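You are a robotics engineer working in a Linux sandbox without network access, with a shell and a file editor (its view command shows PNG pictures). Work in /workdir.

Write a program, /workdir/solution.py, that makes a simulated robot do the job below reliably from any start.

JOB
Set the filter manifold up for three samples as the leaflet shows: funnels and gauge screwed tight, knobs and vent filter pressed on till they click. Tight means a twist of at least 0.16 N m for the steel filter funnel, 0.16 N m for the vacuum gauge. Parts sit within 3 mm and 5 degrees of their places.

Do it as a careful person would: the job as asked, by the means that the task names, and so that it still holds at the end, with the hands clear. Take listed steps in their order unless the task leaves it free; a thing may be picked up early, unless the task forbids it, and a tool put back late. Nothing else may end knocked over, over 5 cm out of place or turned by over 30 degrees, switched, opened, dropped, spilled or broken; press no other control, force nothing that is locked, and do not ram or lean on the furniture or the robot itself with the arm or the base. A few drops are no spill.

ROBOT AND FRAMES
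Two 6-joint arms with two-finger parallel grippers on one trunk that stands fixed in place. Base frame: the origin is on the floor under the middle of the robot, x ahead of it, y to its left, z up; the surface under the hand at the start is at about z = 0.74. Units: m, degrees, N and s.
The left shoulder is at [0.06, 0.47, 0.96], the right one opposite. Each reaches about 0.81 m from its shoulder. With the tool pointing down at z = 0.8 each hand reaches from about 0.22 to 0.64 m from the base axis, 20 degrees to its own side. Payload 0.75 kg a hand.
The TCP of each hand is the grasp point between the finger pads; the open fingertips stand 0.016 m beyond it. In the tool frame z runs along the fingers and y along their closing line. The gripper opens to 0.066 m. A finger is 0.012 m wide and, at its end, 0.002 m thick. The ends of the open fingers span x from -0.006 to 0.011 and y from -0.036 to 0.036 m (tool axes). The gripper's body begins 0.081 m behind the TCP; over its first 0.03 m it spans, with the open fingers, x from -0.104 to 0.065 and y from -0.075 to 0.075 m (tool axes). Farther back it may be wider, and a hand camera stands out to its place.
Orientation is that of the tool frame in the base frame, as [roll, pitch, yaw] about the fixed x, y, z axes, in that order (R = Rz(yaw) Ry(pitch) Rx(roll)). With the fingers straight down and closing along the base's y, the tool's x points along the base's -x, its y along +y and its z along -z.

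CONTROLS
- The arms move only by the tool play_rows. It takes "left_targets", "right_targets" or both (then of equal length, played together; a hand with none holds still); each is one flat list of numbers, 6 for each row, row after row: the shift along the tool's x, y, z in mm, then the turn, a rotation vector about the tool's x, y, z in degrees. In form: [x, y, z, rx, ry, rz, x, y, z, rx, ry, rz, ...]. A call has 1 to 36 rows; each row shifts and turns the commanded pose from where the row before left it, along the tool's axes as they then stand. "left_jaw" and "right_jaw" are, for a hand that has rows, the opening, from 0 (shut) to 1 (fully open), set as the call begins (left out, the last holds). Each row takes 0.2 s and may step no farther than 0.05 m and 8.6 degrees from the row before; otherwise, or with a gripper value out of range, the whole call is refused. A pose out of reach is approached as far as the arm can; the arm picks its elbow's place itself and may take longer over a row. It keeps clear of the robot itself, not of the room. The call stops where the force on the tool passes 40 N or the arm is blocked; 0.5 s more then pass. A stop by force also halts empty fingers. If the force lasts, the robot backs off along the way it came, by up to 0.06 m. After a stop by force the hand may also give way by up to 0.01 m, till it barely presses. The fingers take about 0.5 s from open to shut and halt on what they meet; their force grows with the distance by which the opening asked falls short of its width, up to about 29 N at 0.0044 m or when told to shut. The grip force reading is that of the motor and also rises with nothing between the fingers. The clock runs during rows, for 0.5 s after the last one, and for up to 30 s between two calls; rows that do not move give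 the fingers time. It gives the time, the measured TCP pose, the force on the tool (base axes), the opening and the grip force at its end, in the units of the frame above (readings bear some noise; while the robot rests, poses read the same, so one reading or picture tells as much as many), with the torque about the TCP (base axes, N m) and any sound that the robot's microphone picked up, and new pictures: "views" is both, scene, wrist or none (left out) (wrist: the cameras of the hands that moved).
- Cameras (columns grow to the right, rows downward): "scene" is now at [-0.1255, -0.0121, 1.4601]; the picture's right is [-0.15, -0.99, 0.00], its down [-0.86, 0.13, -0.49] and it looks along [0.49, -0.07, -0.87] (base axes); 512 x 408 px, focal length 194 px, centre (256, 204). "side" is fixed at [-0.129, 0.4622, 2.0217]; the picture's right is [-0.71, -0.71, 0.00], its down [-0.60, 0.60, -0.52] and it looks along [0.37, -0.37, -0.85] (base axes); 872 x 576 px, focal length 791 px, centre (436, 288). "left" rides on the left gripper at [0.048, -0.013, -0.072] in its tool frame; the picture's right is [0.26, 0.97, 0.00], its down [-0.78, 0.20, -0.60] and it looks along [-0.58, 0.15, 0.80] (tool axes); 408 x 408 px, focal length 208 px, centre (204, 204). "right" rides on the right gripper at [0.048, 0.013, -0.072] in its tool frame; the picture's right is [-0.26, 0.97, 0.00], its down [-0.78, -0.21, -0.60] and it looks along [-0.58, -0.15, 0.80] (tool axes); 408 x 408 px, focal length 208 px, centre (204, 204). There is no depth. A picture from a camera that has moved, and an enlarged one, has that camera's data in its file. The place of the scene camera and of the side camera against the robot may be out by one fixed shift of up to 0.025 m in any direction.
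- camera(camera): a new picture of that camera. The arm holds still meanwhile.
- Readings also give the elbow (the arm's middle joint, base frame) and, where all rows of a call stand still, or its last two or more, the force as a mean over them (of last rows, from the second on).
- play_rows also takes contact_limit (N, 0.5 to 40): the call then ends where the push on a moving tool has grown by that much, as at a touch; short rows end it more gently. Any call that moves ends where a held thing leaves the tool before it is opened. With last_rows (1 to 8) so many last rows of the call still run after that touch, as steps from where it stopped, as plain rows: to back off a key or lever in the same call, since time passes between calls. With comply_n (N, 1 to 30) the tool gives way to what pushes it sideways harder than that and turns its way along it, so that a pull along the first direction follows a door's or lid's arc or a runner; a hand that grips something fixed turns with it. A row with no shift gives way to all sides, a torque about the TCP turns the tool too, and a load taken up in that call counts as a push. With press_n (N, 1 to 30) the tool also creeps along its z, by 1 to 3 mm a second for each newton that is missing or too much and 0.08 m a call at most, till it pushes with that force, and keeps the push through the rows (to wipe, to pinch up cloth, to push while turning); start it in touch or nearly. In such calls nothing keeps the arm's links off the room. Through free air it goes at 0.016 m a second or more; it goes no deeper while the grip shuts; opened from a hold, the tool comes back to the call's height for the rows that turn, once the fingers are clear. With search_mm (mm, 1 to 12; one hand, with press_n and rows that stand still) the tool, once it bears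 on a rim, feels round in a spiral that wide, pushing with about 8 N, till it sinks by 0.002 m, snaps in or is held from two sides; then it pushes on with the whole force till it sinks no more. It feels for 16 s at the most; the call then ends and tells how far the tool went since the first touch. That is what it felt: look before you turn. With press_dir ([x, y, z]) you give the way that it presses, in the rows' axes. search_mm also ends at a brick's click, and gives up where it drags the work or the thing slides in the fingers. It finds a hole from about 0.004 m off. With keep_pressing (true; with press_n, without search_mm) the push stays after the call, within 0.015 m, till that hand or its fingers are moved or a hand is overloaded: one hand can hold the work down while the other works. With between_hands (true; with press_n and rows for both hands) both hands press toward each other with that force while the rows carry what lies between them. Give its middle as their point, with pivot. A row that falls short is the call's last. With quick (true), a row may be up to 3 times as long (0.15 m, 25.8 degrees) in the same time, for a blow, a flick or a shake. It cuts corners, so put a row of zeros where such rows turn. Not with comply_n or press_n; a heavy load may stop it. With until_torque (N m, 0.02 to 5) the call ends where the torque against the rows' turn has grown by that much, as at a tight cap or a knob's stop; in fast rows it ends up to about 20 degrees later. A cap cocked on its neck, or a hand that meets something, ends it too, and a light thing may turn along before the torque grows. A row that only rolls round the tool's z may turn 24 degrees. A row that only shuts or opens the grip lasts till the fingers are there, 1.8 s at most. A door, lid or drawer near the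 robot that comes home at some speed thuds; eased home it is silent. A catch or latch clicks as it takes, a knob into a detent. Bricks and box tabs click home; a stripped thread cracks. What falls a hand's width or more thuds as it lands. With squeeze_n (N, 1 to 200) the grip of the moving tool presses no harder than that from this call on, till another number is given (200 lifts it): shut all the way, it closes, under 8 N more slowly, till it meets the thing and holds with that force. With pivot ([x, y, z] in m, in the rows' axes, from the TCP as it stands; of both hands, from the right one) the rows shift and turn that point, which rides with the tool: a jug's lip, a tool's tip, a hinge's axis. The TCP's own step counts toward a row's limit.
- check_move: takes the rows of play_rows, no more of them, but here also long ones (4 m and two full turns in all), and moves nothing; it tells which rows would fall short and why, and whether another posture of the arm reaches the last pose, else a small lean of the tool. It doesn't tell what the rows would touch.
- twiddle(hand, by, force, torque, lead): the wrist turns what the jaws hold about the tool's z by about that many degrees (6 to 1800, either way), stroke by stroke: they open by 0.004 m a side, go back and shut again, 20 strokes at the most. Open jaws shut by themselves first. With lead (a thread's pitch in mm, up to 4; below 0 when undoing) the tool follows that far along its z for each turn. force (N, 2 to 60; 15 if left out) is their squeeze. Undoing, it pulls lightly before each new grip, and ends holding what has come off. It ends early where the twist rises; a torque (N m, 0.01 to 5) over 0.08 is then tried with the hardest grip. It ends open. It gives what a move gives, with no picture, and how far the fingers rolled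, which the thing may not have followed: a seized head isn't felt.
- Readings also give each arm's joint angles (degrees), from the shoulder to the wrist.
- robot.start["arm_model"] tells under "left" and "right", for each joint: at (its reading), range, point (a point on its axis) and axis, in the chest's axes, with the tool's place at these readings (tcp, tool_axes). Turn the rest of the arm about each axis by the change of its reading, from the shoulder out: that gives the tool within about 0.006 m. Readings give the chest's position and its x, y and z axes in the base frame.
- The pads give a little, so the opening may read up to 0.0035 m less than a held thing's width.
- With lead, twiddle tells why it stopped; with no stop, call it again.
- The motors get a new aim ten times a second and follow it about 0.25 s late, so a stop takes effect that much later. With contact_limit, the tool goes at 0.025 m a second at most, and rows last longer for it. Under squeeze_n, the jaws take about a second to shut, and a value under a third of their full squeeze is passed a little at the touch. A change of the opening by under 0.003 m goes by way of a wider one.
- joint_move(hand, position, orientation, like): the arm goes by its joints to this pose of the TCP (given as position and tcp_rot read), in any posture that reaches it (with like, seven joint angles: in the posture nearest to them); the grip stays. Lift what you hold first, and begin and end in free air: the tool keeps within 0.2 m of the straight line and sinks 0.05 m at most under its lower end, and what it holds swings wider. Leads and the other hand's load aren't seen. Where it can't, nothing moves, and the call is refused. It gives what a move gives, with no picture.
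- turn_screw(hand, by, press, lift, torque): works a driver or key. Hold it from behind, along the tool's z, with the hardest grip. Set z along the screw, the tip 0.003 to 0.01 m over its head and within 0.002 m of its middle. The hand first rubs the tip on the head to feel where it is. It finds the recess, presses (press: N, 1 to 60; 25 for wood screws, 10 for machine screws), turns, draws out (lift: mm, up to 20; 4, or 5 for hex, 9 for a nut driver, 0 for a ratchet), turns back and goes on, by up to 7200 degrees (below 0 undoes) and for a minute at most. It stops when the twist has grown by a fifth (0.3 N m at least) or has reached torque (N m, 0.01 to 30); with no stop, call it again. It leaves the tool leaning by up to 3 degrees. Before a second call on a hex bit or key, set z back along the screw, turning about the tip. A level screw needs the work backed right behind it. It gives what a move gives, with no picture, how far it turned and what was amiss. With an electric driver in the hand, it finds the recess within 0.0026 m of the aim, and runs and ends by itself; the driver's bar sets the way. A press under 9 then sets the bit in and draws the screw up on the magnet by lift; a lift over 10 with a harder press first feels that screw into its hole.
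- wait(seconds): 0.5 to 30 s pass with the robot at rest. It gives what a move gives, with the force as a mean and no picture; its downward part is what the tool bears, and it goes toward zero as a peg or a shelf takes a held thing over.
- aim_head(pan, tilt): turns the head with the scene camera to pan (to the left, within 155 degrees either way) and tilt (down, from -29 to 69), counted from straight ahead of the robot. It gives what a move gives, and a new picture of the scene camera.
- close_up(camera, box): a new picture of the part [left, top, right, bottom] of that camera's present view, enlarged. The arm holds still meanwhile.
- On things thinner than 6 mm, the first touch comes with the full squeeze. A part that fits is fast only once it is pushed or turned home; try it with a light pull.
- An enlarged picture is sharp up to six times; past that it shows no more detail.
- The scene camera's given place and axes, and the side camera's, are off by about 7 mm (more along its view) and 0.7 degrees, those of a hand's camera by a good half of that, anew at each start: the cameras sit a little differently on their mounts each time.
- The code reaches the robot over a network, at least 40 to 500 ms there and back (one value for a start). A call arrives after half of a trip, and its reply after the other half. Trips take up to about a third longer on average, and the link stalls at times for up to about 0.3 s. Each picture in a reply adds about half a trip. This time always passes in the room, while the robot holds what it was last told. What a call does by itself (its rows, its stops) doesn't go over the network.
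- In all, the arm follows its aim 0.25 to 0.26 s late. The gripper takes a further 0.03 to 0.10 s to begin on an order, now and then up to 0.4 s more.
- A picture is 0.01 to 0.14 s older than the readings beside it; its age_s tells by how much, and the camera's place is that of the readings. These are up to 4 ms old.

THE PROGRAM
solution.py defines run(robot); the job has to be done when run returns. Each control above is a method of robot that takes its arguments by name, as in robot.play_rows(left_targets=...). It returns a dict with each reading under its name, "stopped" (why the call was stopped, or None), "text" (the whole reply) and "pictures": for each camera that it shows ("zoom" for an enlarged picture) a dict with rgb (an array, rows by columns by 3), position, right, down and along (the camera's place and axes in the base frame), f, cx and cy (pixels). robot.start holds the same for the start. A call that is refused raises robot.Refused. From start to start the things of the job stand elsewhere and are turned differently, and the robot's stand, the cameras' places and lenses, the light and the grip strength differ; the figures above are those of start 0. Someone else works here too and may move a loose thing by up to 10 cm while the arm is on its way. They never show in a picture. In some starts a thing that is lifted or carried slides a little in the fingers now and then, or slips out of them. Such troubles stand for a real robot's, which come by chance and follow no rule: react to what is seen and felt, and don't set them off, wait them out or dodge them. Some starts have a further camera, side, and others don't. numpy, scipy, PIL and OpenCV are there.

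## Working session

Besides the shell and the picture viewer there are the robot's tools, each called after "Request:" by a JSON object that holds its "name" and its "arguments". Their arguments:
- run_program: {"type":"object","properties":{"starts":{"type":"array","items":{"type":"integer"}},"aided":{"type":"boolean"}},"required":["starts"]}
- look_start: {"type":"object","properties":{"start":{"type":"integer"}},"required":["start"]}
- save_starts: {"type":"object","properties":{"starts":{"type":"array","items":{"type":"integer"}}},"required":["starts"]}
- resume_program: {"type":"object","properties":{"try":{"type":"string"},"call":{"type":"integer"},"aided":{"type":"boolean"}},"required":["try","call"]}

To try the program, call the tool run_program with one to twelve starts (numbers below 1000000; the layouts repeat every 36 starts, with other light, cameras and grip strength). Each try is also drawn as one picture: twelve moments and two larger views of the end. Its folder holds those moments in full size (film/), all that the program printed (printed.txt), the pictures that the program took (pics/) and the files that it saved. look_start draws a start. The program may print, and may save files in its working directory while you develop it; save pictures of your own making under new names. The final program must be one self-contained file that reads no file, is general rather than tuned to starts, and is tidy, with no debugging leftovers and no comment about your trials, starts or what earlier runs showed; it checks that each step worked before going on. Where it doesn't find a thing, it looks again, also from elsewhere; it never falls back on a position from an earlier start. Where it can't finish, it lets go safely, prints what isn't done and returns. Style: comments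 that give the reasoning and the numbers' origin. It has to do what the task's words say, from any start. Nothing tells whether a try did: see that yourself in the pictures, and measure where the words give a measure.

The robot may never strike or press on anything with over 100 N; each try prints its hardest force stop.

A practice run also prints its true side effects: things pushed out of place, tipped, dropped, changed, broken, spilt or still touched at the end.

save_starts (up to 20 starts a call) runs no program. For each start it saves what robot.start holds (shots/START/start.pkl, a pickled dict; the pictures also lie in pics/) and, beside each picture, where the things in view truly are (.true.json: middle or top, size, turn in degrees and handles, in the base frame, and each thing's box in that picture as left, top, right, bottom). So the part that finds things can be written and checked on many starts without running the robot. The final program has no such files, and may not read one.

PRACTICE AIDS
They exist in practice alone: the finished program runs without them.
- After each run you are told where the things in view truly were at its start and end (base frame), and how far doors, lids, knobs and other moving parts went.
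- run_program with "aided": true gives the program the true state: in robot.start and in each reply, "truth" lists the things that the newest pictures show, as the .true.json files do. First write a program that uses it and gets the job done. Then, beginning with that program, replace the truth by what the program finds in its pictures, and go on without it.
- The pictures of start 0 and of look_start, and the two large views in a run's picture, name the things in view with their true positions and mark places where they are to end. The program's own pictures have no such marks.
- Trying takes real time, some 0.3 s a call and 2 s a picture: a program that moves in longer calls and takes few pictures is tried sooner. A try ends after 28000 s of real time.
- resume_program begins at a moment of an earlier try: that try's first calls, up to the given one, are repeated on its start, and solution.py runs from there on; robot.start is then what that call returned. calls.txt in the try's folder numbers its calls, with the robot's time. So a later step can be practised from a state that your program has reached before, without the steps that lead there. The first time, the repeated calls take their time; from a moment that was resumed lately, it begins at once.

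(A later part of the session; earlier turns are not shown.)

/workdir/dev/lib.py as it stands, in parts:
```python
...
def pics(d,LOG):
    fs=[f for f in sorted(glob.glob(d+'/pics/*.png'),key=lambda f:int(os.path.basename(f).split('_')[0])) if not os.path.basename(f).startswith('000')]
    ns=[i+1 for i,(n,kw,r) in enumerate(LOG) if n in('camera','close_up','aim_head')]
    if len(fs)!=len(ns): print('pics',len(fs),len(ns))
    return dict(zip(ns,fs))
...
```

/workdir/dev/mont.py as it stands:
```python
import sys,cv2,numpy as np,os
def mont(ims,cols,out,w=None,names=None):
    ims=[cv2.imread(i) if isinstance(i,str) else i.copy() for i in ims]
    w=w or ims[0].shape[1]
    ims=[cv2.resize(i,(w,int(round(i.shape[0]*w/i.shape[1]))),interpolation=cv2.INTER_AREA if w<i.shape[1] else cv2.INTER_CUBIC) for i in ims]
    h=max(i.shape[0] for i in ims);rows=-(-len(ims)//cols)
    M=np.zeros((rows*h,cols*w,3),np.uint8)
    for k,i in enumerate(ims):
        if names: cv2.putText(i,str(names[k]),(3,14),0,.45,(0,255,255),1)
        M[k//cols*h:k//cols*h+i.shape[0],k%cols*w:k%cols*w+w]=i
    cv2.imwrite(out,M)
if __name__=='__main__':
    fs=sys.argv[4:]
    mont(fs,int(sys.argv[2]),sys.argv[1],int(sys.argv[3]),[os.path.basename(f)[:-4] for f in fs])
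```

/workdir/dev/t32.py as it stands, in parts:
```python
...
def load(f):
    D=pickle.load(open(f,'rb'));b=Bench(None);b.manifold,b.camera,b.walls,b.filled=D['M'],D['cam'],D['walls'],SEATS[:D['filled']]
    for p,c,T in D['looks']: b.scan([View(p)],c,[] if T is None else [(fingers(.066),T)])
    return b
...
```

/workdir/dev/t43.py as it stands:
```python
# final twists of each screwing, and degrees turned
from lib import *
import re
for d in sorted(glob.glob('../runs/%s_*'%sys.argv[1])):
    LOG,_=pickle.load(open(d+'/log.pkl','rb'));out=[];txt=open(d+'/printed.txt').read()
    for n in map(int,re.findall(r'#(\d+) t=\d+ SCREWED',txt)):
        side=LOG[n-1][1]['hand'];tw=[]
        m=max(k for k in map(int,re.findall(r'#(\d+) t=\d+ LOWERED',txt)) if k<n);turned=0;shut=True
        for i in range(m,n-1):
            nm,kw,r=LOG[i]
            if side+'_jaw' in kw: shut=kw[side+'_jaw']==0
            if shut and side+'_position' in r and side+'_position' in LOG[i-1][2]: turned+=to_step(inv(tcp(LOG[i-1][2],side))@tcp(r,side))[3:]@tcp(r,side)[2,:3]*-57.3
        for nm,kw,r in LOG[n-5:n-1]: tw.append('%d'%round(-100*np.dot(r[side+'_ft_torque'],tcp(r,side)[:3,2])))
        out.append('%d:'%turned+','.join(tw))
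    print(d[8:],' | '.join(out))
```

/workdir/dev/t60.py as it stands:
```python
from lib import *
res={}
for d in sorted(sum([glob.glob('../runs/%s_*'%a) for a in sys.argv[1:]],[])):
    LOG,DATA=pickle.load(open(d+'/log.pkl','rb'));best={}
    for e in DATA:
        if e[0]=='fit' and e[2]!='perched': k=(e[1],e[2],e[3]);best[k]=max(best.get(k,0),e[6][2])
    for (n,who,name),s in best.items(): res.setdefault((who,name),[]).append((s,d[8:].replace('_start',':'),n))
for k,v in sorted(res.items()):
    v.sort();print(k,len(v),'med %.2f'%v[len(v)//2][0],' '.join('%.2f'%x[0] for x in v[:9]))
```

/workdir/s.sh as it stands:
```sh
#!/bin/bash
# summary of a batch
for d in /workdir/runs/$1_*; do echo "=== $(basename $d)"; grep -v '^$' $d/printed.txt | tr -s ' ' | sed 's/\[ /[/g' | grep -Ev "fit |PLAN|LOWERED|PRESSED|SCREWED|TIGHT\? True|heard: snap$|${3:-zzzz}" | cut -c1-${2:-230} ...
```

Request:
{"name": "run_program", "arguments": {"starts": [18,19,20,21,22,23,24,25,54,55,56,57], "aided": true}}

```text
start 18: the program ran to its end; ended at 1340 s after 562 calls; force stops 0; side effects: none; picture: runs/030_start18/film.png
truly, at the start (base frame, m): steel filter support middle [0.381, 0.311, 0.746], turned 17.0 degrees; green membrane holder middle [0.384, 0.217, 0.745], turned 117.0 degrees; red seal ring middle [0.602, -0.233, 0.745], turned -162.0 degrees; funnel lid middle [0.464, -0.764, 0.753], turned -169.0 degrees; steel filter support middle [0.264, 0.102, 0.746], turned 161.0 degrees; green membrane holder middle [0.324, -0.018, 0.745], turned -87.0 degrees; red seal ring middle [0.562, -0.326, 0.745], turned -146.0 degrees; funnel lid middle [0.374, -0.645, 0.753], turned 91.0 degrees; steel filter support middle [0.268, 0.191, 0.746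], turned -94.0 degrees; green membrane holder middle [0.561, 0.138, 0.745], turned -169.0 degrees; red seal ring middle [0.471, -0.48, 0.745], turned -102.0 degrees; funnel lid middle [0.66, -0.546, 0.753], turned -8.0 degrees; steel filter funnel middle [0.474, 0.158, 0.786], turned 2.0 degrees; yellow valve knob middle [0.463, -0.672, 0.749], turned -97.0 degrees; steel filter funnel middle [0.345, 0.131, 0.786], turned -98.0 degrees; yellow valve knob middle [0.328, -0.247, 0.749], turned 30.0 degrees
truly, at the end (base frame, m): steel filter support middle [0.435, -0.105, 0.813], turned -42.0 degrees; green membrane holder middle [0.435, -0.2, 0.821], turned 42.0 degrees; red seal ring middle [0.436, -0.295, 0.828], turned 168.0 degrees; funnel lid middle [0.435, -0.105, 0.897], turned -140.0 degrees; steel filter support middle [0.435, -0.2, 0.813], turned 56.0 degrees; green membrane holder middle [0.436, -0.104, 0.821], turned -57.0 degrees; red seal ring middle [0.436, -0.105, 0.828], turned -145.0 degrees; funnel lid middle [0.435, -0.2, 0.897], turned 121.0 degrees; steel filter support middle [0.435, -0.295, 0.813], turned 131.0 degrees; green membrane holder middle [0.435, -0.295, 0.821], turned -18.0 degrees; red seal ring middle [0.436, -0.2, 0.828], turned -42.0 degrees; funnel lid middle [0.435, -0.294, 0.897], turned -8.0 degrees; steel filter funnel middle [0.435, -0.105, 0.844], turned -73.0 degrees; yellow valve knob middle [0.379, -0.2, 0.789], turned 82.0 degrees; steel filter funnel middle [0.435, -0.2, 0.844], turned -128.0 degrees; yellow valve knob middle [0.379, -0.295, 0.789], turned 14.0 degrees

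start 19: the program ran to its end; ended at 1302 s after 569 calls; force stops 0; side effects: none; picture: runs/030_start19/film.png
truly, at the start (base frame, m): steel filter support middle [0.464, 0.132, 0.746], turned 69.0 degrees; green membrane holder middle [0.612, -0.293, 0.745], turned 142.0 degrees; red seal ring middle [0.595, -0.52, 0.745], turned 40.0 degrees; funnel lid middle [0.515, -0.806, 0.753], turned -107.0 degrees; steel filter support middle [0.528, 0.212, 0.746], turned -135.0 degrees; green membrane holder middle [0.622, -0.04, 0.745], turned 93.0 degrees; red seal ring middle [0.538, -0.635, 0.745], turned -112.0 degrees; funnel lid middle [0.329, -0.674, 0.753], turned 126.0 degrees; steel filter support middle [0.425, 0.009, 0.746], turned 168.0 degrees; green membrane holder middle [0.693, 0.213, 0.745], turned -109.0 degrees; red seal ring middle [0.396, -0.761, 0.745], turned 170.0 degrees; funnel lid middle [0.7, -0.617, 0.753], turned 163.0 degrees; steel filter funnel middle [0.522, 0.05, 0.786], turned -4.0 degrees; yellow valve knob middle [0.324, -0.522, 0.749], turned -172.0 degrees; steel filter funnel middle [0.32, 0.182, 0.786], turned -150.0 degrees; yellow valve knob middle [0.376, -0.531, 0.749], turned 174.0 degrees
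truly, at the end (base frame, m): steel filter support middle [0.486, -0.345, 0.813], turned 54.0 degrees; green membrane holder middle [0.485, -0.155, 0.821], turned 88.0 degrees; red seal ring middle [0.485, -0.25, 0.828], turned 54.0 degrees; funnel lid middle [0.486, -0.25, 0.897], turned -63.0 degrees; steel filter support middle [0.485, -0.25, 0.813], turned 137.0 degrees; green membrane holder middle [0.486, -0.344, 0.821], turned 33.0 degrees; red seal ring middle [0.486, -0.345, 0.828], turned 8.0 degrees; funnel lid middle [0.485, -0.154, 0.897], turned 170.0 degrees; steel filter support middle [0.486, -0.155, 0.813], turned -103.0 degrees; green membrane holder middle [0.485, -0.251, 0.821], turned 100.0 degrees; red seal ring middle [0.486, -0.155, 0.828], turned -85.0 degrees; funnel lid middle [0.485, -0.345, 0.897], turned -168.0 degrees; steel filter funnel middle [0.485, -0.25, 0.844], turned -33.0 degrees; yellow valve knob middle [0.429, -0.155, 0.789], turned -157.0 degrees; steel filter funnel middle [0.485, -0.155, 0.844], turned 134.0 degrees; yellow valve knob middle [0.429, -0.25, 0.789], turned -172.0 degrees

start 20: the program ran to its end; ended at 1458 s after 603 calls; force stops 0; side effects: none; picture: runs/030_start20/film.png
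truly, at the start (base frame, m): steel filter support middle [0.276, 0.327, 0.746], turned 64.0 degrees; green membrane holder middle [0.452, 0.432, 0.745], turned -124.0 degrees; red seal ring middle [0.601, -0.385, 0.745], turned 81.0 degrees; funnel lid middle [0.465, -0.391, 0.753], turned 155.0 degrees; steel filter support middle [0.319, -0.14, 0.746], turned 44.0 degrees; green membrane holder middle [0.557, 0.088, 0.745], turned 19.0 degrees; red seal ring middle [0.382, -0.56, 0.745], turned -38.0 degrees; funnel lid middle [0.303, -0.406, 0.753], turned 9.0 degrees; steel filter support middle [0.288, 0.051, 0.746], turned -12.0 degrees; green membrane holder middle [0.493, 0.186, 0.745], turned 20.0 degrees; red seal ring middle [0.504, -0.505, 0.745], turned 153.0 degrees; funnel lid middle [0.641, -0.548, 0.753], turned 151.0 degrees; steel filter funnel middle [0.671, 0.203, 0.786], turned 40.0 degrees; yellow valve knob middle [0.562, -0.248, 0.749], turned 162.0 degrees; steel filter funnel middle [0.378, 0.207, 0.786], turned 55.0 degrees; yellow valve knob middle [0.575, -0.663, 0.749], turned 149.0 degrees
truly, at the end (base frame, m): steel filter support middle [0.435, -0.196, 0.813], turned -25.0 degrees; green membrane holder middle [0.435, -0.005, 0.821], turned 162.0 degrees; red seal ring middle [0.434, -0.195, 0.828], turned -75.0 degrees; funnel lid middle [0.435, -0.195, 0.897], turned -175.0 degrees; steel filter support middle [0.435, -0.005, 0.813], turned 105.0 degrees; green membrane holder middle [0.434, -0.196, 0.821], turned -11.0 degrees; red seal ring middle [0.436, -0.005, 0.828], turned 37.0 degrees; funnel lid middle [0.435, -0.099, 0.897], turned -5.0 degrees; steel filter support middle [0.435, -0.1, 0.813], turned 4.0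 degrees; green membrane holder middle [0.435, -0.1, 0.821], turned -160.0 degrees; red seal ring middle [0.435, -0.1, 0.828], turned 154.0 degrees; funnel lid middle [0.435, -0.004, 0.897], turned -178.0 degrees; steel filter funnel middle [0.435, -0.195, 0.844], turned 25.0 degrees; yellow valve knob middle [0.379, -0.195, 0.789], turned 117.0 degrees; steel filter funnel middle [0.435, -0.1, 0.844], turned 10.0 degrees; yellow valve knob middle [0.379, -0.1, 0.789], turned 31.0 degrees

start 21: the program ran to its end; ended at 1202 s after 515 calls; force stops 0; side effects: none; picture: runs/030_start21/film.png
truly, at the start (base frame, m): steel filter support middle [0.279, -0.002, 0.746], turned -105.0 degrees; green membrane holder middle [0.58, -0.153, 0.745], turned -131.0 degrees; red seal ring middle [0.317, -0.232, 0.745], turned 72.0 degrees; funnel lid middle [0.283, -0.473, 0.753], turned 27.0 degrees; steel filter support middle [0.276, 0.141, 0.746], turned -105.0 degrees; green membrane holder middle [0.378, 0.116, 0.745], turned -14.0 degrees; red seal ring middle [0.296, -0.695, 0.745], turned -145.0 degrees; funnel lid middle [0.527, -0.536, 0.753], turned -13.0 degrees; steel filter support middle [0.312, 0.231, 0.746], turned -97.0 degrees; green membrane holder middle [0.451, 0.371, 0.745], turned -17.0 degrees; red seal ring middle [0.446, -0.745, 0.745], turned 101.0 degrees; funnel lid middle [0.294, -0.575, 0.753], turned 68.0 degrees; steel filter funnel middle [0.566, -0.253, 0.786], turned 86.0 degrees; yellow valve knob middle [0.509, -0.599, 0.749], turned 98.0 degrees; steel filter funnel middle [0.388, 0.231, 0.786], turned 84.0 degrees; yellow valve knob middle [0.543, -0.397, 0.749], turned -80.0 degrees
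truly, at the end (base frame, m): steel filter support middle [0.435, -0.105, 0.813], turned -89.0 degrees; green membrane holder middle [0.435, -0.295, 0.821], turned -130.0 degrees; red seal ring middle [0.435, -0.295, 0.828], turned 102.0 degrees; funnel lid middle [0.434, -0.295, 0.897], turned 27.0 degrees; steel filter support middle [0.435, -0.201, 0.813], turned 76.0 degrees; green membrane holder middle [0.435, -0.105, 0.821], turned -29.0 degrees; red seal ring middle [0.435, -0.104, 0.828], turned -41.0 degrees; funnel lid middle [0.435, -0.2, 0.897], turned 3.0 degrees; steel filter support middle [0.435, -0.295, 0.813], turned 174.0 degrees; green membrane holder middle [0.435, -0.2, 0.821], turned -167.0 degrees; red seal ring middle [0.434, -0.2, 0.828], turned 146.0 degrees; funnel lid middle [0.434, -0.105, 0.897], turned 113.0 degrees; steel filter funnel middle [0.435, -0.105, 0.844], turned 26.0 degrees; yellow valve knob middle [0.379, -0.2, 0.789], turned -157.0 degrees; steel filter funnel middle [0.435, -0.2, 0.844], turned 54.0 degrees; yellow valve knob middle [0.379, -0.295, 0.789], turned -64.0 degrees

start 22: the program ran to its end; ended at 1375 s after 577 calls; force stops 0; side effects: none; picture: runs/030_start22/film.png
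truly, at the start (base frame, m): steel filter support middle [0.568, -0.059, 0.746], turned 47.0 degrees; green membrane holder middle [0.281, -0.075, 0.745], turned 127.0 degrees; red seal ring middle [0.291, -0.26, 0.745], turned -176.0 degrees; funnel lid middle [0.466, -0.547, 0.753], turned -95.0 degrees; steel filter support middle [0.304, 0.124, 0.746], turned -70.0 degrees; green membrane holder middle [0.402, 0.32, 0.745], turned -165.0 degrees; red seal ring middle [0.375, -0.476, 0.745], turned 104.0 degrees; funnel lid middle [0.318, -0.639, 0.753], turned -179.0 degrees; steel filter support middle [0.322, 0.21, 0.746], turned -111.0 degrees; green membrane holder middle [0.397, 0.172, 0.745], turned 65.0 degrees; red seal ring middle [0.305, -0.462, 0.745], turned 92.0 degrees; funnel lid middle [0.606, -0.626, 0.753], turned 71.0 degrees; steel filter funnel middle [0.405, 0.053, 0.786], turned -9.0 degrees; yellow valve knob middle [0.306, -0.395, 0.749], turned 109.0 degrees; steel filter funnel middle [0.527, 0.159, 0.786], turned 82.0 degrees; yellow valve knob middle [0.349, -0.56, 0.749], turned 159.0 degrees
truly, at the end (base frame, m): steel filter support middle [0.435, -0.296, 0.813], turned -28.0 degrees; green membrane holder middle [0.436, -0.105, 0.821], turned 173.0 degrees; red seal ring middle [0.435, -0.201, 0.828], turned 168.0 degrees; funnel lid middle [0.435, -0.295, 0.897], turned -80.0 degrees; steel filter support middle [0.436, -0.105, 0.813], turned -40.0 degrees; green membrane holder middle [0.435, -0.295, 0.821], turned 135.0 degrees; red seal ring middle [0.436, -0.295, 0.828], turned -61.0 degrees; funnel lid middle [0.435, -0.2, 0.897], turned -150.0 degrees; steel filter support middle [0.435, -0.2, 0.813], turned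 148.0 degrees; green membrane holder middle [0.435, -0.2, 0.821], turned -146.0 degrees; red seal ring middle [0.436, -0.104, 0.828], turned 152.0 degrees; funnel lid middle [0.435, -0.105, 0.897], turned 86.0 degrees; steel filter funnel middle [0.435, -0.105, 0.844], turned -98.0 degrees; yellow valve knob middle [0.379, -0.295, 0.789], turned 19.0 degrees; steel filter funnel middle [0.435, -0.295, 0.844], turned 66.0 degrees; yellow valve knob middle [0.379, -0.105, 0.789], turned -67.0 degrees

start 23: the program ran to its end; ended at 1597 s after 625 calls; force stops 0; side effects: none; picture: runs/030_start23/film.png
truly, at the start (base frame, m): steel filter support middle [0.521, 0.147, 0.746], turned -162.0 degrees; green membrane holder middle [0.342, 0.042, 0.745], turned -48.0 degrees; red seal ring middle [0.396, -0.498, 0.745], turned 127.0 degrees; funnel lid middle [0.52, -0.603, 0.753], turned 23.0 degrees; steel filter support middle [0.367, 0.337, 0.746], turned -160.0 degrees; green membrane holder middle [0.472, 0.072, 0.745], turned 97.0 degrees; red seal ring middle [0.326, -0.731, 0.745], turned -121.0 degrees; funnel lid middle [0.625, -0.331, 0.753], turned 9.0 degrees; steel filter support middle [0.63, 0.175, 0.746], turned 150.0 degrees; green membrane holder middle [0.521, 0.224, 0.745], turned 53.0 degrees; red seal ring middle [0.691, -0.431, 0.745], turned -177.0 degrees; funnel lid middle [0.621, -0.583, 0.753], turned -41.0 degrees; steel filter funnel middle [0.626, 0.292, 0.786], turned -48.0 degrees; yellow valve knob middle [0.32, -0.578, 0.749], turned -90.0 degrees; steel filter funnel middle [0.335, -0.114, 0.786], turned 102.0 degrees; yellow valve knob middle [0.371, -0.272, 0.749], turned -84.0 degrees
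truly, at the end (base frame, m): steel filter support middle [0.485, -0.2, 0.813], turned -147.0 degrees; green membrane holder middle [0.486, -0.105, 0.821], turned -155.0 degrees; red seal ring middle [0.486, -0.105, 0.828], turned -173.0 degrees; funnel lid middle [0.485, -0.106, 0.897], turned 23.0 degrees; steel filter support middle [0.486, -0.105, 0.813], turned -115.0 degrees; green membrane holder middle [0.485, -0.295, 0.821], turned 82.0 degrees; red seal ring middle [0.486, -0.2, 0.828], turned -76.0 degrees; funnel lid middle [0.486, -0.295, 0.897], turned -65.0 degrees; steel filter support middle [0.485, -0.295, 0.813], turned 16.0 degrees; green membrane holder middle [0.485, -0.2, 0.821], turned -157.0 degrees; red seal ring middle [0.484, -0.295, 0.828], turned -117.0 degrees; funnel lid middle [0.486, -0.2, 0.897], turned -26.0 degrees; steel filter funnel middle [0.485, -0.2, 0.844], turned -109.0 degrees; yellow valve knob middle [0.429, -0.105, 0.789], turned 104.0 degrees; steel filter funnel middle [0.485, -0.105, 0.844], turned 28.0 degrees; yellow valve knob middle [0.429, -0.295, 0.789], turned -68.0 degrees

start 24: the program ran to its end; ended at 1245 s after 549 calls; force stops 0; side effects: none; picture: runs/030_start24/film.png
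truly, at the start (base frame, m): steel filter support middle [0.309, -0.126, 0.746], turned 88.0 degrees; green membrane holder middle [0.38, 0.082, 0.745], turned 27.0 degrees; red seal ring middle [0.698, -0.497, 0.745], turned 118.0 degrees; funnel lid middle [0.48, -0.483, 0.753], turned 29.0 degrees; steel filter support middle [0.283, -0.044, 0.746], turned 58.0 degrees; green membrane holder middle [0.583, -0.005, 0.745], turned 56.0 degrees; red seal ring middle [0.423, -0.609, 0.745], turned -42.0 degrees; funnel lid middle [0.582, -0.327, 0.753], turned -105.0 degrees; steel filter support middle [0.347, 0.229, 0.746], turned 133.0 degrees; green membrane holder middle [0.512, 0.306, 0.745], turned -21.0 degrees; red seal ring middle [0.337, -0.559, 0.745], turned 159.0 degrees; funnel lid middle [0.623, -0.713, 0.753], turned -140.0 degrees; steel filter funnel middle [0.514, 0.199, 0.786], turned -4.0 degrees; yellow valve knob middle [0.301, -0.338, 0.749], turned -34.0 degrees; steel filter funnel middle [0.482, 0.106, 0.786], turned -147.0 degrees; yellow valve knob middle [0.325, -0.404, 0.749], turned 79.0 degrees
truly, at the end (base frame, m): steel filter support middle [0.435, -0.2, 0.813], turned 73.0 degrees; green membrane holder middle [0.435, -0.105, 0.821], turned 26.0 degrees; red seal ring middle [0.436, -0.296, 0.828], turned 178.0 degrees; funnel lid middle [0.436, -0.105, 0.897], turned 44.0 degrees; steel filter support middle [0.436, -0.105, 0.813], turned 28.0 degrees; green membrane holder middle [0.435, -0.296, 0.821], turned -4.0 degrees; red seal ring middle [0.436, -0.105, 0.828], turned 48.0 degrees; funnel lid middle [0.435, -0.2, 0.897], turned 15.0 degrees; steel filter support middle [0.435, -0.295, 0.813], turned 117.0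 degrees; green membrane holder middle [0.435, -0.2, 0.821], turned 158.0 degrees; red seal ring middle [0.435, -0.2, 0.828], turned -170.0 degrees; funnel lid middle [0.434, -0.295, 0.897], turned -110.0 degrees; steel filter funnel middle [0.435, -0.2, 0.844], turned -19.0 degrees; yellow valve knob middle [0.379, -0.2, 0.789], turned -63.0 degrees; steel filter funnel middle [0.435, -0.295, 0.844], turned -148.0 degrees; yellow valve knob middle [0.379, -0.105, 0.789], turned -116.0 degrees

start 25: the program ran to its end; ended at 1336 s after 554 calls; force stops 0; side effects: none; picture: runs/030_start25/film.png
truly, at the start (base frame, m): steel filter support middle [0.278, -0.164, 0.746], turned 79.0 degrees; green membrane holder middle [0.292, 0.042, 0.745], turned -48.0 degrees; red seal ring middle [0.346, -0.523, 0.745], turned 10.0 degrees; funnel lid middle [0.306, -0.42, 0.753], turned -155.0 degrees; steel filter support middle [0.566, 0.039, 0.746], turned 109.0 degrees; green membrane holder middle [0.369, 0.268, 0.745], turned -52.0 degrees; red seal ring middle [0.257, -0.324, 0.745], turned 141.0 degrees; funnel lid middle [0.478, -0.594, 0.753], turned -131.0 degrees; steel filter support middle [0.243, 0.253, 0.746], turned 97.0 degrees; green membrane holder middle [0.369, 0.175, 0.745], turned -17.0 degrees; red seal ring middle [0.299, -0.246, 0.745], turned -13.0 degrees; funnel lid middle [0.277, -0.61, 0.753], turned -21.0 degrees; steel filter funnel middle [0.664, 0.294, 0.786], turned -132.0 degrees; yellow valve knob middle [0.289, -0.536, 0.749], turned 65.0 degrees; steel filter funnel middle [0.472, 0.174, 0.786], turned 121.0 degrees; yellow valve knob middle [0.668, -0.416, 0.749], turned 10.0 degrees
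truly, at the end (base frame, m): steel filter support middle [0.434, -0.005, 0.813], turned 19.0 degrees; green membrane holder middle [0.434, -0.1, 0.821], turned -153.0 degrees; red seal ring middle [0.435, -0.1, 0.828], turned 24.0 degrees; funnel lid middle [0.435, -0.195, 0.897], turned -171.0 degrees; steel filter support middle [0.434, -0.195, 0.813], turned -146.0 degrees; green membrane holder middle [0.434, -0.006, 0.821], turned -112.0 degrees; red seal ring middle [0.434, -0.195, 0.828], turned -144.0 degrees; funnel lid middle [0.435, -0.005, 0.897], turned -71.0 degrees; steel filter support middle [0.435, -0.1, 0.813], turned -113.0 degrees; green membrane holder middle [0.435, -0.195, 0.821], turned 89.0 degrees; red seal ring middle [0.434, -0.006, 0.828], turned 2.0 degrees; funnel lid middle [0.435, -0.1, 0.897], turned 9.0 degrees; steel filter funnel middle [0.435, -0.195, 0.844], turned -162.0 degrees; yellow valve knob middle [0.379, -0.1, 0.789], turned -160.0 degrees; steel filter funnel middle [0.435, -0.1, 0.844], turned 75.0 degrees; yellow valve knob middle [0.379, -0.195, 0.789], turned -5.0 degrees

start 54: the program ran to its end; ended at 1320 s after 542 calls; force stops 0; side effects: none; picture: runs/030_start54/film.png
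truly, at the start (base frame, m): steel filter support middle [0.381, 0.311, 0.746], turned 17.0 degrees; green membrane holder middle [0.384, 0.217, 0.745], turned 117.0 degrees; red seal ring middle [0.602, -0.233, 0.745], turned -162.0 degrees; funnel lid middle [0.464, -0.764, 0.753], turned -169.0 degrees; steel filter support middle [0.264, 0.102, 0.746], turned 161.0 degrees; green membrane holder middle [0.324, -0.018, 0.745], turned -87.0 degrees; red seal ring middle [0.562, -0.326, 0.745], turned -146.0 degrees; funnel lid middle [0.374, -0.645, 0.753], turned 91.0 degrees; steel filter support middle [0.268, 0.191, 0.746], turned -94.0 degrees; green membrane holder middle [0.561, 0.138, 0.745], turned -169.0 degrees; red seal ring middle [0.471, -0.48, 0.745], turned -102.0 degrees; funnel lid middle [0.66, -0.546, 0.753], turned -8.0 degrees; steel filter funnel middle [0.474, 0.158, 0.786], turned 2.0 degrees; yellow valve knob middle [0.463, -0.672, 0.749], turned -97.0 degrees; steel filter funnel middle [0.345, 0.131, 0.786], turned -98.0 degrees; yellow valve knob middle [0.328, -0.247, 0.749], turned 30.0 degrees
truly, at the end (base frame, m): steel filter support middle [0.435, -0.104, 0.813], turned -74.0 degrees; green membrane holder middle [0.435, -0.2, 0.821], turned 56.0 degrees; red seal ring middle [0.436, -0.295, 0.828], turned 168.0 degrees; funnel lid middle [0.435, -0.2, 0.897], turned -139.0 degrees; steel filter support middle [0.434, -0.2, 0.813], turned 101.0 degrees; green membrane holder middle [0.435, -0.105, 0.821], turned -58.0 degrees; red seal ring middle [0.435, -0.105, 0.828], turned -146.0 degrees; funnel lid middle [0.435, -0.105, 0.897], turned 120.0 degrees; steel filter support middle [0.435, -0.295, 0.813], turned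 85.0 degrees; green membrane holder middle [0.435, -0.295, 0.821], turned -51.0 degrees; red seal ring middle [0.435, -0.2, 0.828], turned -43.0 degrees; funnel lid middle [0.436, -0.295, 0.897], turned -8.0 degrees; steel filter funnel middle [0.435, -0.105, 0.844], turned -74.0 degrees; yellow valve knob middle [0.379, -0.2, 0.789], turned 82.0 degrees; steel filter funnel middle [0.435, -0.2, 0.844], turned -128.0 degrees; yellow valve knob middle [0.379, -0.295, 0.789], turned 29.0 degrees

start 55: the program ran to its end; ended at 1403 s after 634 calls; force stops 0; side effects: none; picture: runs/030_start55/film.png
truly, at the start (base frame, m): steel filter support middle [0.464, 0.132, 0.746], turned 69.0 degrees; green membrane holder middle [0.612, -0.293, 0.745], turned 142.0 degrees; red seal ring middle [0.595, -0.52, 0.745], turned 40.0 degrees; funnel lid middle [0.515, -0.806, 0.753], turned -107.0 degrees; steel filter support middle [0.528, 0.212, 0.746], turned -135.0 degrees; green membrane holder middle [0.622, -0.04, 0.745], turned 93.0 degrees; red seal ring middle [0.538, -0.635, 0.745], turned -112.0 degrees; funnel lid middle [0.329, -0.674, 0.753], turned 126.0 degrees; steel filter support middle [0.425, 0.009, 0.746], turned 168.0 degrees; green membrane holder middle [0.693, 0.213, 0.745], turned -109.0 degrees; red seal ring middle [0.396, -0.761, 0.745], turned 170.0 degrees; funnel lid middle [0.7, -0.617, 0.753], turned 163.0 degrees; steel filter funnel middle [0.522, 0.05, 0.786], turned -4.0 degrees; yellow valve knob middle [0.324, -0.522, 0.749], turned -172.0 degrees; steel filter funnel middle [0.32, 0.182, 0.786], turned -150.0 degrees; yellow valve knob middle [0.376, -0.531, 0.749], turned 174.0 degrees
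truly, at the end (base frame, m): steel filter support middle [0.485, -0.25, 0.813], turned -4.0 degrees; green membrane holder middle [0.485, -0.155, 0.821], turned 82.0 degrees; red seal ring middle [0.485, -0.249, 0.828], turned 55.0 degrees; funnel lid middle [0.485, -0.154, 0.897], turned 43.0 degrees; steel filter support middle [0.485, -0.155, 0.813], turned 76.0 degrees; green membrane holder middle [0.485, -0.345, 0.821], turned -12.0 degrees; red seal ring middle [0.485, -0.344, 0.828], turned 17.0 degrees; funnel lid middle [0.485, -0.249, 0.897], turned 107.0 degrees; steel filter support middle [0.485, -0.345, 0.813], turned -102.0 degrees; green membrane holder middle [0.485, -0.249, 0.821], turned 161.0 degrees; red seal ring middle [0.485, -0.154, 0.828], turned -72.0 degrees; funnel lid middle [0.485, -0.345, 0.897], turned -167.0 degrees; steel filter funnel middle [0.485, -0.25, 0.844], turned -82.0 degrees; yellow valve knob middle [0.429, -0.155, 0.789], turned -156.0 degrees; steel filter funnel middle [0.485, -0.155, 0.844], turned 135.0 degrees; yellow valve knob middle [0.429, -0.25, 0.789], turned -171.0 degrees

start 56: the program ran to its end; ended at 1420 s after 603 calls; force stops 0; side effects: none; picture: runs/030_start56/film.png
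truly, at the start (base frame, m): steel filter support middle [0.276, 0.327, 0.746], turned 64.0 degrees; green membrane holder middle [0.452, 0.432, 0.745], turned -124.0 degrees; red seal ring middle [0.602, -0.385, 0.745], turned 81.0 degrees; funnel lid middle [0.465, -0.391, 0.753], turned 155.0 degrees; steel filter support middle [0.319, -0.14, 0.746], turned 44.0 degrees; green membrane holder middle [0.557, 0.088, 0.745], turned 19.0 degrees; red seal ring middle [0.382, -0.559, 0.745], turned -38.0 degrees; funnel lid middle [0.303, -0.406, 0.753], turned 9.0 degrees; steel filter support middle [0.288, 0.051, 0.746], turned -12.0 degrees; green membrane holder middle [0.493, 0.186, 0.745], turned 20.0 degrees; red seal ring middle [0.504, -0.505, 0.745], turned 153.0 degrees; funnel lid middle [0.641, -0.548, 0.753], turned 151.0 degrees; steel filter funnel middle [0.671, 0.203, 0.786], turned 40.0 degrees; yellow valve knob middle [0.562, -0.248, 0.749], turned 162.0 degrees; steel filter funnel middle [0.378, 0.207, 0.786], turned 55.0 degrees; yellow valve knob middle [0.575, -0.663, 0.749], turned 149.0 degrees
truly, at the end (base frame, m): steel filter support middle [0.436, -0.195, 0.813], turned 76.0 degrees; green membrane holder middle [0.435, -0.005, 0.821], turned 161.0 degrees; red seal ring middle [0.435, -0.195, 0.828], turned -69.0 degrees; funnel lid middle [0.435, -0.005, 0.897], turned 169.0 degrees; steel filter support middle [0.435, -0.005, 0.813], turned 104.0 degrees; green membrane holder middle [0.436, -0.195, 0.821], turned 20.0 degrees; red seal ring middle [0.435, -0.1, 0.828], turned -23.0 degrees; funnel lid middle [0.436, -0.1, 0.897], turned -6.0 degrees; steel filter support middle [0.435, -0.099, 0.813], turned -102.0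 degrees; green membrane holder middle [0.435, -0.1, 0.821], turned -10.0 degrees; red seal ring middle [0.435, -0.004, 0.828], turned -147.0 degrees; funnel lid middle [0.435, -0.195, 0.897], turned 166.0 degrees; steel filter funnel middle [0.435, -0.195, 0.844], turned 25.0 degrees; yellow valve knob middle [0.379, -0.195, 0.789], turned -153.0 degrees; steel filter funnel middle [0.435, -0.1, 0.844], turned 25.0 degrees; yellow valve knob middle [0.379, -0.1, 0.789], turned -16.0 degrees

start 57: the program ran to its end; ended at 1249 s after 549 calls; force stops 0; side effects: none; picture: runs/030_start57/film.png
truly, at the start (base frame, m): steel filter support middle [0.279, -0.002, 0.746], turned -105.0 degrees; green membrane holder middle [0.58, -0.153, 0.745], turned -131.0 degrees; red seal ring middle [0.317, -0.232, 0.745], turned 72.0 degrees; funnel lid middle [0.283, -0.473, 0.753], turned 27.0 degrees; steel filter support middle [0.276, 0.141, 0.746], turned -105.0 degrees; green membrane holder middle [0.378, 0.116, 0.745], turned -14.0 degrees; red seal ring middle [0.296, -0.695, 0.745], turned -145.0 degrees; funnel lid middle [0.527, -0.536, 0.753], turned -13.0 degrees; steel filter support middle [0.312, 0.231, 0.746], turned -97.0 degrees; green membrane holder middle [0.451, 0.371, 0.745], turned -17.0 degrees; red seal ring middle [0.446, -0.745, 0.745], turned 101.0 degrees; funnel lid middle [0.294, -0.575, 0.753], turned 68.0 degrees; steel filter funnel middle [0.566, -0.253, 0.786], turned 86.0 degrees; yellow valve knob middle [0.509, -0.599, 0.749], turned 98.0 degrees; steel filter funnel middle [0.388, 0.231, 0.786], turned 84.0 degrees; yellow valve knob middle [0.543, -0.397, 0.749], turned -80.0 degrees
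truly, at the end (base frame, m): steel filter support middle [0.435, -0.105, 0.813], turned -90.0 degrees; green membrane holder middle [0.435, -0.294, 0.821], turned -11.0 degrees; red seal ring middle [0.436, -0.294, 0.828], turned 87.0 degrees; funnel lid middle [0.435, -0.295, 0.897], turned 27.0 degrees; steel filter support middle [0.436, -0.2, 0.813], turned 165.0 degrees; green membrane holder middle [0.435, -0.105, 0.821], turned -29.0 degrees; red seal ring middle [0.435, -0.106, 0.828], turned -40.0 degrees; funnel lid middle [0.435, -0.2, 0.897], turned 2.0 degrees; steel filter support middle [0.435, -0.295, 0.813], turned 158.0 degrees; green membrane holder middle [0.436, -0.2, 0.821], turned -122.0 degrees; red seal ring middle [0.435, -0.2, 0.828], turned 146.0 degrees; funnel lid middle [0.435, -0.105, 0.897], turned 98.0 degrees; steel filter funnel middle [0.435, -0.105, 0.844], turned 26.0 degrees; yellow valve knob middle [0.379, -0.2, 0.789], turned -157.0 degrees; steel filter funnel middle [0.435, -0.2, 0.844], turned 53.0 degrees; yellow valve knob middle [0.379, -0.295, 0.789], turned -65.0 degrees
```

```bash
cd /workdir; cp -r src /tmp/src_030; ./s.sh 030 120 "STOP|^real|missing|set up for" 16; cd dev; python t43.py 030; python t60.py 030 | cut -c1-70; grep -c missing ../runs/030*/printed.txt
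```

```text
=== 030_start18
=== 030_start19
Setback: the vacuum gauge is not where it was.
#70 t=162 CLEAR []
=== 030_start20
Setback: the valve knob is not where it was.
#47 t=136 CLEAR []
=== 030_start21
=== 030_start22
Setback: the filter support is not where it was.
#183 t=475 CLEAR []
=== 030_start23
=== 030_start24
Setback: the funnel is not where it was.
#348 t=766 CLEAR []
=== 030_start25
=== 030_start54
=== 030_start55
Setback: the vacuum gauge is not where it was.
#71 t=167 CLEAR []
Setback: the left hand was stopped: stopped in row 12 (left hand): the held thing left the tool; the commanded pose is n
#420 t=942 CLEAR [('l', [341.0, 27.0, 863.0], 0.0)]
Setback: the left hand was stopped: stopped in row 9 (left hand): the held thing left the tool; the commanded pose is no
#438 t=973 CLEAR [('l', [380.0, 28.0, 864.0], 0.0)]
Setback: the right hand was stopped: stopped in row 25 (right hand): the held thing left the tool; the commanded pose is
#569 t=1284 CLEAR [('r', [455.0, -253.0, 933.0], 0.0)]
=== 030_start56
Setback: the filter support does not sit right.
#178 t=439 CLEAR []
Setback: the filter support is not where it was.
#219 t=531 CLEAR []
=== 030_start57
030_start18 1091:33,39,30,62 | 729:20,31,32,54 | 723:22,34,33,60 | 734:17,31,36,59
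030_start19 1078:24,27,27,50 | 737:30,41,37,32 | 734:23,31,34,47 | 732:34,35,43,46
030_start20 1079:22,31,34,50 | 730:-12,43,42,36 | 740:39,35,19,39 | 722:20,29,31,49
030_start21 1081:27,31,31,54 | 735:30,25,34,45 | 721:26,26,35,61 | 721:23,31,34,64
030_start22 1078:20,32,34,53 | 752:33,18,22,51 | 721:28,33,33,46 | 729:30,34,34,25
030_start23 1077:-3,20,37,48 | 756:-4,-5,6,51 | 728:23,32,31,56 | 736:13,32,37,56
030_start24 1085:26,35,32,64 | 735:26,34,33,53 | 715:18,27,32,49 | 725:23,30,29,58
030_start25 1081:26,33,34,47 | 724:18,20,32,50 | 723:19,27,32,45 | 740:39,34,20,50
030_start54 1088:32,33,35,31 | 729:24,32,33,62 | 740:39,41,16,22 | 721:19,29,32,51
030_start55 1079:21,34,35,50 | 727:29,31,35,47 | 734:26,34,33,50 | 728:20,29,35,47
030_start56 1086:27,37,29,53 | 713:15,28,32,53 | 731:21,29,34,47 | 736:28,33,34,50
030_start57 1079:25,29,34,49 | 735:38,20,29,58 | 722:26,32,33,61 | 720:26,29,37,57
('find_camera', '') 24 med 0.91 0.78 0.81 0.81 0.83 0.84 0.85 0.85 0.8
('inspect', 'funnel') 36 med 0.67 0.49 0.55 0.58 0.58 0.59 0.60 0.62 0
('inspect', 'gauge') 12 med 0.84 0.78 0.79 0.80 0.82 0.83 0.84 0.84 0.
('inspect', 'holder') 36 med 0.75 0.60 0.64 0.66 0.67 0.67 0.67 0.67 0
('inspect', 'knob') 36 med 0.92 0.82 0.83 0.84 0.84 0.84 0.85 0.85 0.8
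('inspect', 'lid') 36 med 0.77 0.66 0.69 0.70 0.71 0.72 0.74 0.74 0.75
('inspect', 'ring') 36 med 0.88 0.72 0.74 0.75 0.76 0.77 0.80 0.81 0.8
('inspect', 'support') 38 med 0.66 0.46 0.53 0.54 0.55 0.56 0.59 0.60 
('inspect', 'vent') 12 med 0.84 0.76 0.76 0.82 0.82 0.82 0.83 0.84 0.8
('look', 'funnel') 103 med 0.62 0.50 0.50 0.51 0.52 0.54 0.55 0.55 0.5
('look', 'gauge') 29 med 0.72 0.65 0.65 0.66 0.66 0.67 0.67 0.69 0.69 
('look', 'holder') 93 med 0.76 0.61 0.62 0.63 0.64 0.64 0.64 0.65 0.65
('look', 'knob') 74 med 0.81 0.58 0.58 0.62 0.62 0.64 0.66 0.66 0.69 0
('look', 'lid') 72 med 0.67 0.48 0.51 0.52 0.54 0.55 0.55 0.56 0.57 0.
('look', 'ring') 72 med 0.83 0.64 0.66 0.66 0.67 0.68 0.71 0.72 0.73 0
('look', 'support') 95 med 0.71 0.56 0.57 0.57 0.57 0.58 0.58 0.59 0.6
('look', 'vent') 24 med 0.83 0.73 0.74 0.77 0.77 0.80 0.80 0.80 0.81 0
('sight_manifold', '') 750 med 0.66 0.48 0.48 0.48 0.49 0.51 0.51 0.51
('sight_part', 'funnel') 139 med 0.67 0.05 0.55 0.56 0.57 0.57 0.57 0.
('sight_part', 'gauge') 36 med 0.85 0.04 0.09 0.69 0.69 0.70 0.71 0.74
('sight_part', 'holder') 114 med 0.80 0.65 0.69 0.69 0.70 0.70 0.72 0.
('sight_part', 'knob') 73 med 0.92 0.00 0.79 0.79 0.83 0.83 0.85 0.85 
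('sight_part', 'lid') 74 med 0.83 0.68 0.71 0.72 0.74 0.75 0.75 0.76 0
('sight_part', 'ring') 72 med 0.94 0.71 0.72 0.76 0.77 0.77 0.80 0.81 
('sight_part', 'support') 118 med 0.75 0.00 0.04 0.60 0.61 0.62 0.62 0
('sight_part', 'vent') 24 med 0.85 0.73 0.74 0.77 0.78 0.81 0.82 0.82 
../runs/030_start18/printed.txt:0
../runs/030_start19/printed.txt:0
../runs/030_start20/printed.txt:0
../runs/030_start21/printed.txt:0
../runs/030_start22/printed.txt:0
../runs/030_start23/printed.txt:0
../runs/030_start24/printed.txt:0
../runs/030_start25/printed.txt:0
../runs/030_start54/printed.txt:0
../runs/030_start55/printed.txt:0
../runs/030_start56/printed.txt:1
../runs/030_start57/printed.txt:0
```

View /workdir/runs/030_start23/film.png

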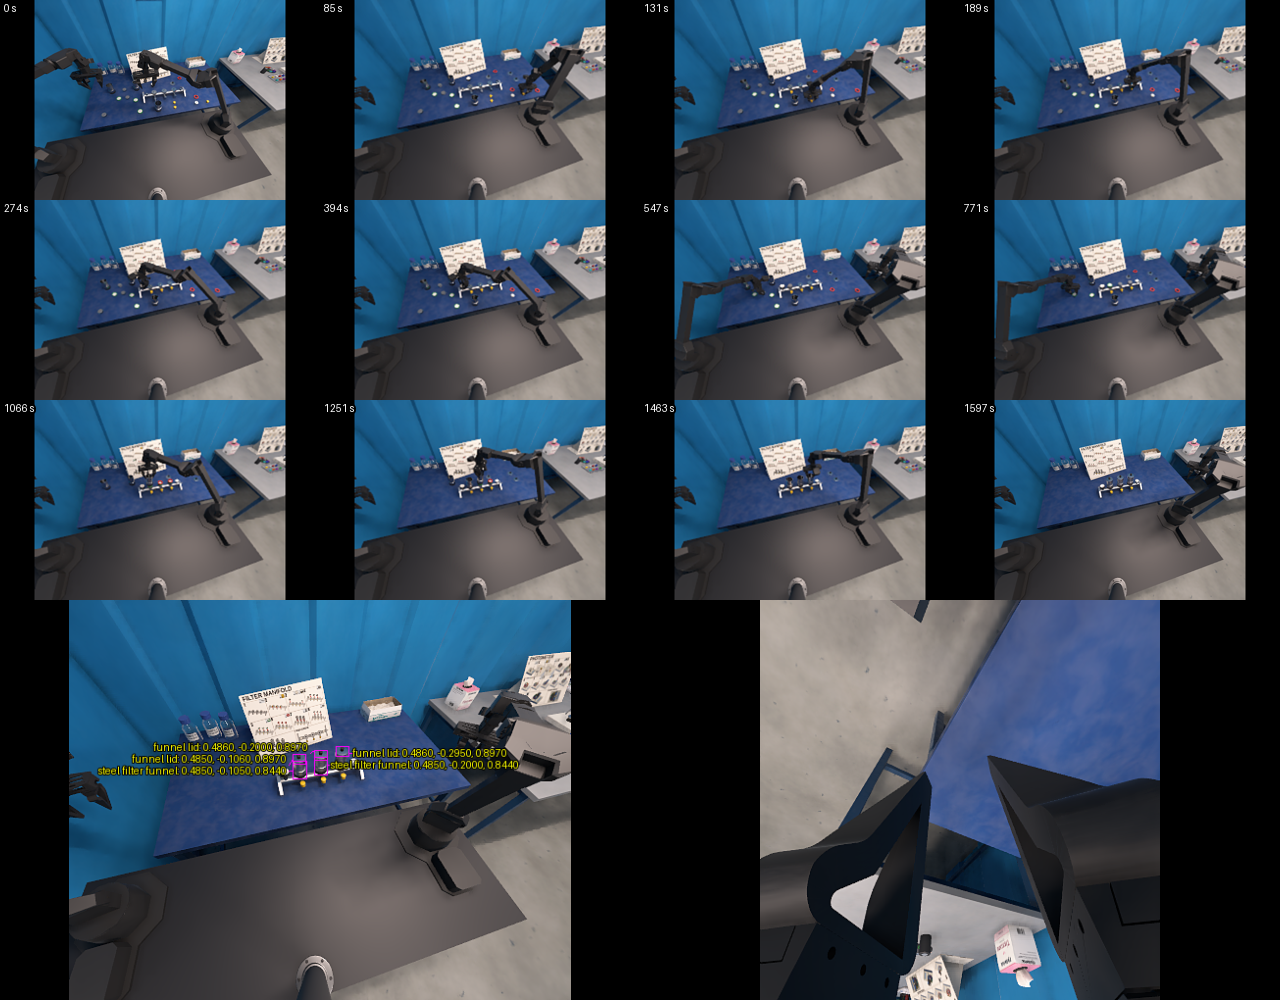

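```bash
cd /workdir && grep -v '^$' runs/030_start56/printed.txt | awk '/#16[0-9] /,/#203/' | cut -c1-150 | head -40; cd dev; python - <<'EOF'
from lib import *
d='../runs/030_start56/'
fs=[f for f in sorted(glob.glob(d+'f0*.jpg')) if 178<=int(f[-8:-4])<=205]
LOG,DATA=pickle.load(open(d+'/log.pkl','rb'));P=pics(d,LOG)
mont([cv2.imread(P[178]),cv2.imread(fs[0]),cv2.imread(fs[1])],3,'/tmp/a.png',540)
EOF
```

```text
   #162 fit sight_manifold  sh 0.69 n 452 sur 0.6 [-0.2 -0.1  0.2  0.   0.1  0. ]
   #162 fit inspect support sh 0.66 n 189 sur 0.4 [ 0.5 -0.   0.2  0.2  0.1 -0. ]
   #162 fit perched support sh 0.66 n 188 sur 1.3 [ 0.5 -0.1 -3.7  0.1  0.1 -0. ]
#162 t=410 PLAN support cost 3.6 R0 yaw 90->30 [270.3  60.9]  
   #164 fit sight_part support sh 0.70 n 181 sur 0.5 [-0.6  0.2  0.4 -0.  -0.  -0. ]
   #166 fit sight_part support sh 0.75 n 243 sur 0.4 [ 0.1  0.2  0.2 -0.   0.  -0. ]
   PLAN view yaw 0 cost 2.9
   #170 fit look support sh 0.56 n 175 sur 0.4 [ 0.2  0.1 -0.4  0.2 -0.6 -0. ]
   #170 fit sight_manifold  sh 0.67 n 639 sur 1.1 [-0.9  0.3 -0.3  0.1  0.2 -0.1]
   #172 fit look support sh 0.57 n 177 sur 0.2 [-0.1 -0.   0.1 -0.2  0.3 -0. ]
   #172 fit sight_manifold  sh 0.60 n 528 sur 1.1 [ 0.1  0.   0.4 -0.   0.1  0.1]
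#175 t=436 LOWERED support off [-0.7  0.3  0.5] lean 0.3 w 42.9 g 33 F [0.8, -0.1, 0.6] tw -0.01
   #178 fit sight_manifold  sh 0.64 n 586 sur 0.9 [-0.3  0.3  0.3  0.   0.1  0. ]
   #178 fit inspect support sh 0.46 n 128 sur 2.4 [-2.1  0.1  2.5  0.2  2.   0.1]
   #178 fit perched support sh 0.49 n 136 sur 1.1 [-2.5  0.2 -0.8  0.4  3.2  1. ]
Setback: the filter support does not sit right.
#178 t=439 CLEAR []
#186 missing ['support']
   #188 fit sight_manifold  sh 0.65 n 398 sur 0.5 [-0.1 -0.2  0.1 -0.1  0.  -0.1]
   #188 fit inspect support sh 0.63 n 155 sur 0.4 [-0.4  0.1 -0.   0.   0.5 -0. ]
   #188 fit perched support sh 0.62 n 155 sur 1.3 [-0.5  0.1 -3.9 -0.2  0.8  0.2]
   #190 fit sight_part support sh 0.62 n 151 sur 0.6 [-0.  -0.6 -0.3  0.   0.   0. ]
   #192 fit sight_part support sh 0.62 n 201 sur 0.4 [-0.3  0.4  0.  -0.  -0.1  0. ]
   #196 fit look support sh 0.65 n 200 sur 0.4 [ 0.1  0.1  0.5 -0.1 -0.1 -0. ]
   #196 fit sight_manifold  sh 0.65 n 326 sur 0.6 [-0.   0.1  0.1  0.1  0.  -0. ]
   #198 fit look support sh 0.64 n 199 sur 0.6 [-0.  -0.1 -0.1 -0.6  0.2  0. ]
   #198 fit sight_manifold  sh 0.63 n 318 sur 1.2 [-0.6 -0.2 -0.1 -0.   0.  -0. ]
#200 t=479 LOWERED support off [0.6 0.4 0.2] lean 0.1 w 42.9 g 33 F [0.8, 1.4, 5.8] tw -0.00
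   #203 fit sight_manifold  sh 0.66 n 380 sur 0.7 [ 0.3 -0.2 -0.3 -0.  -0.  -0. ]
```

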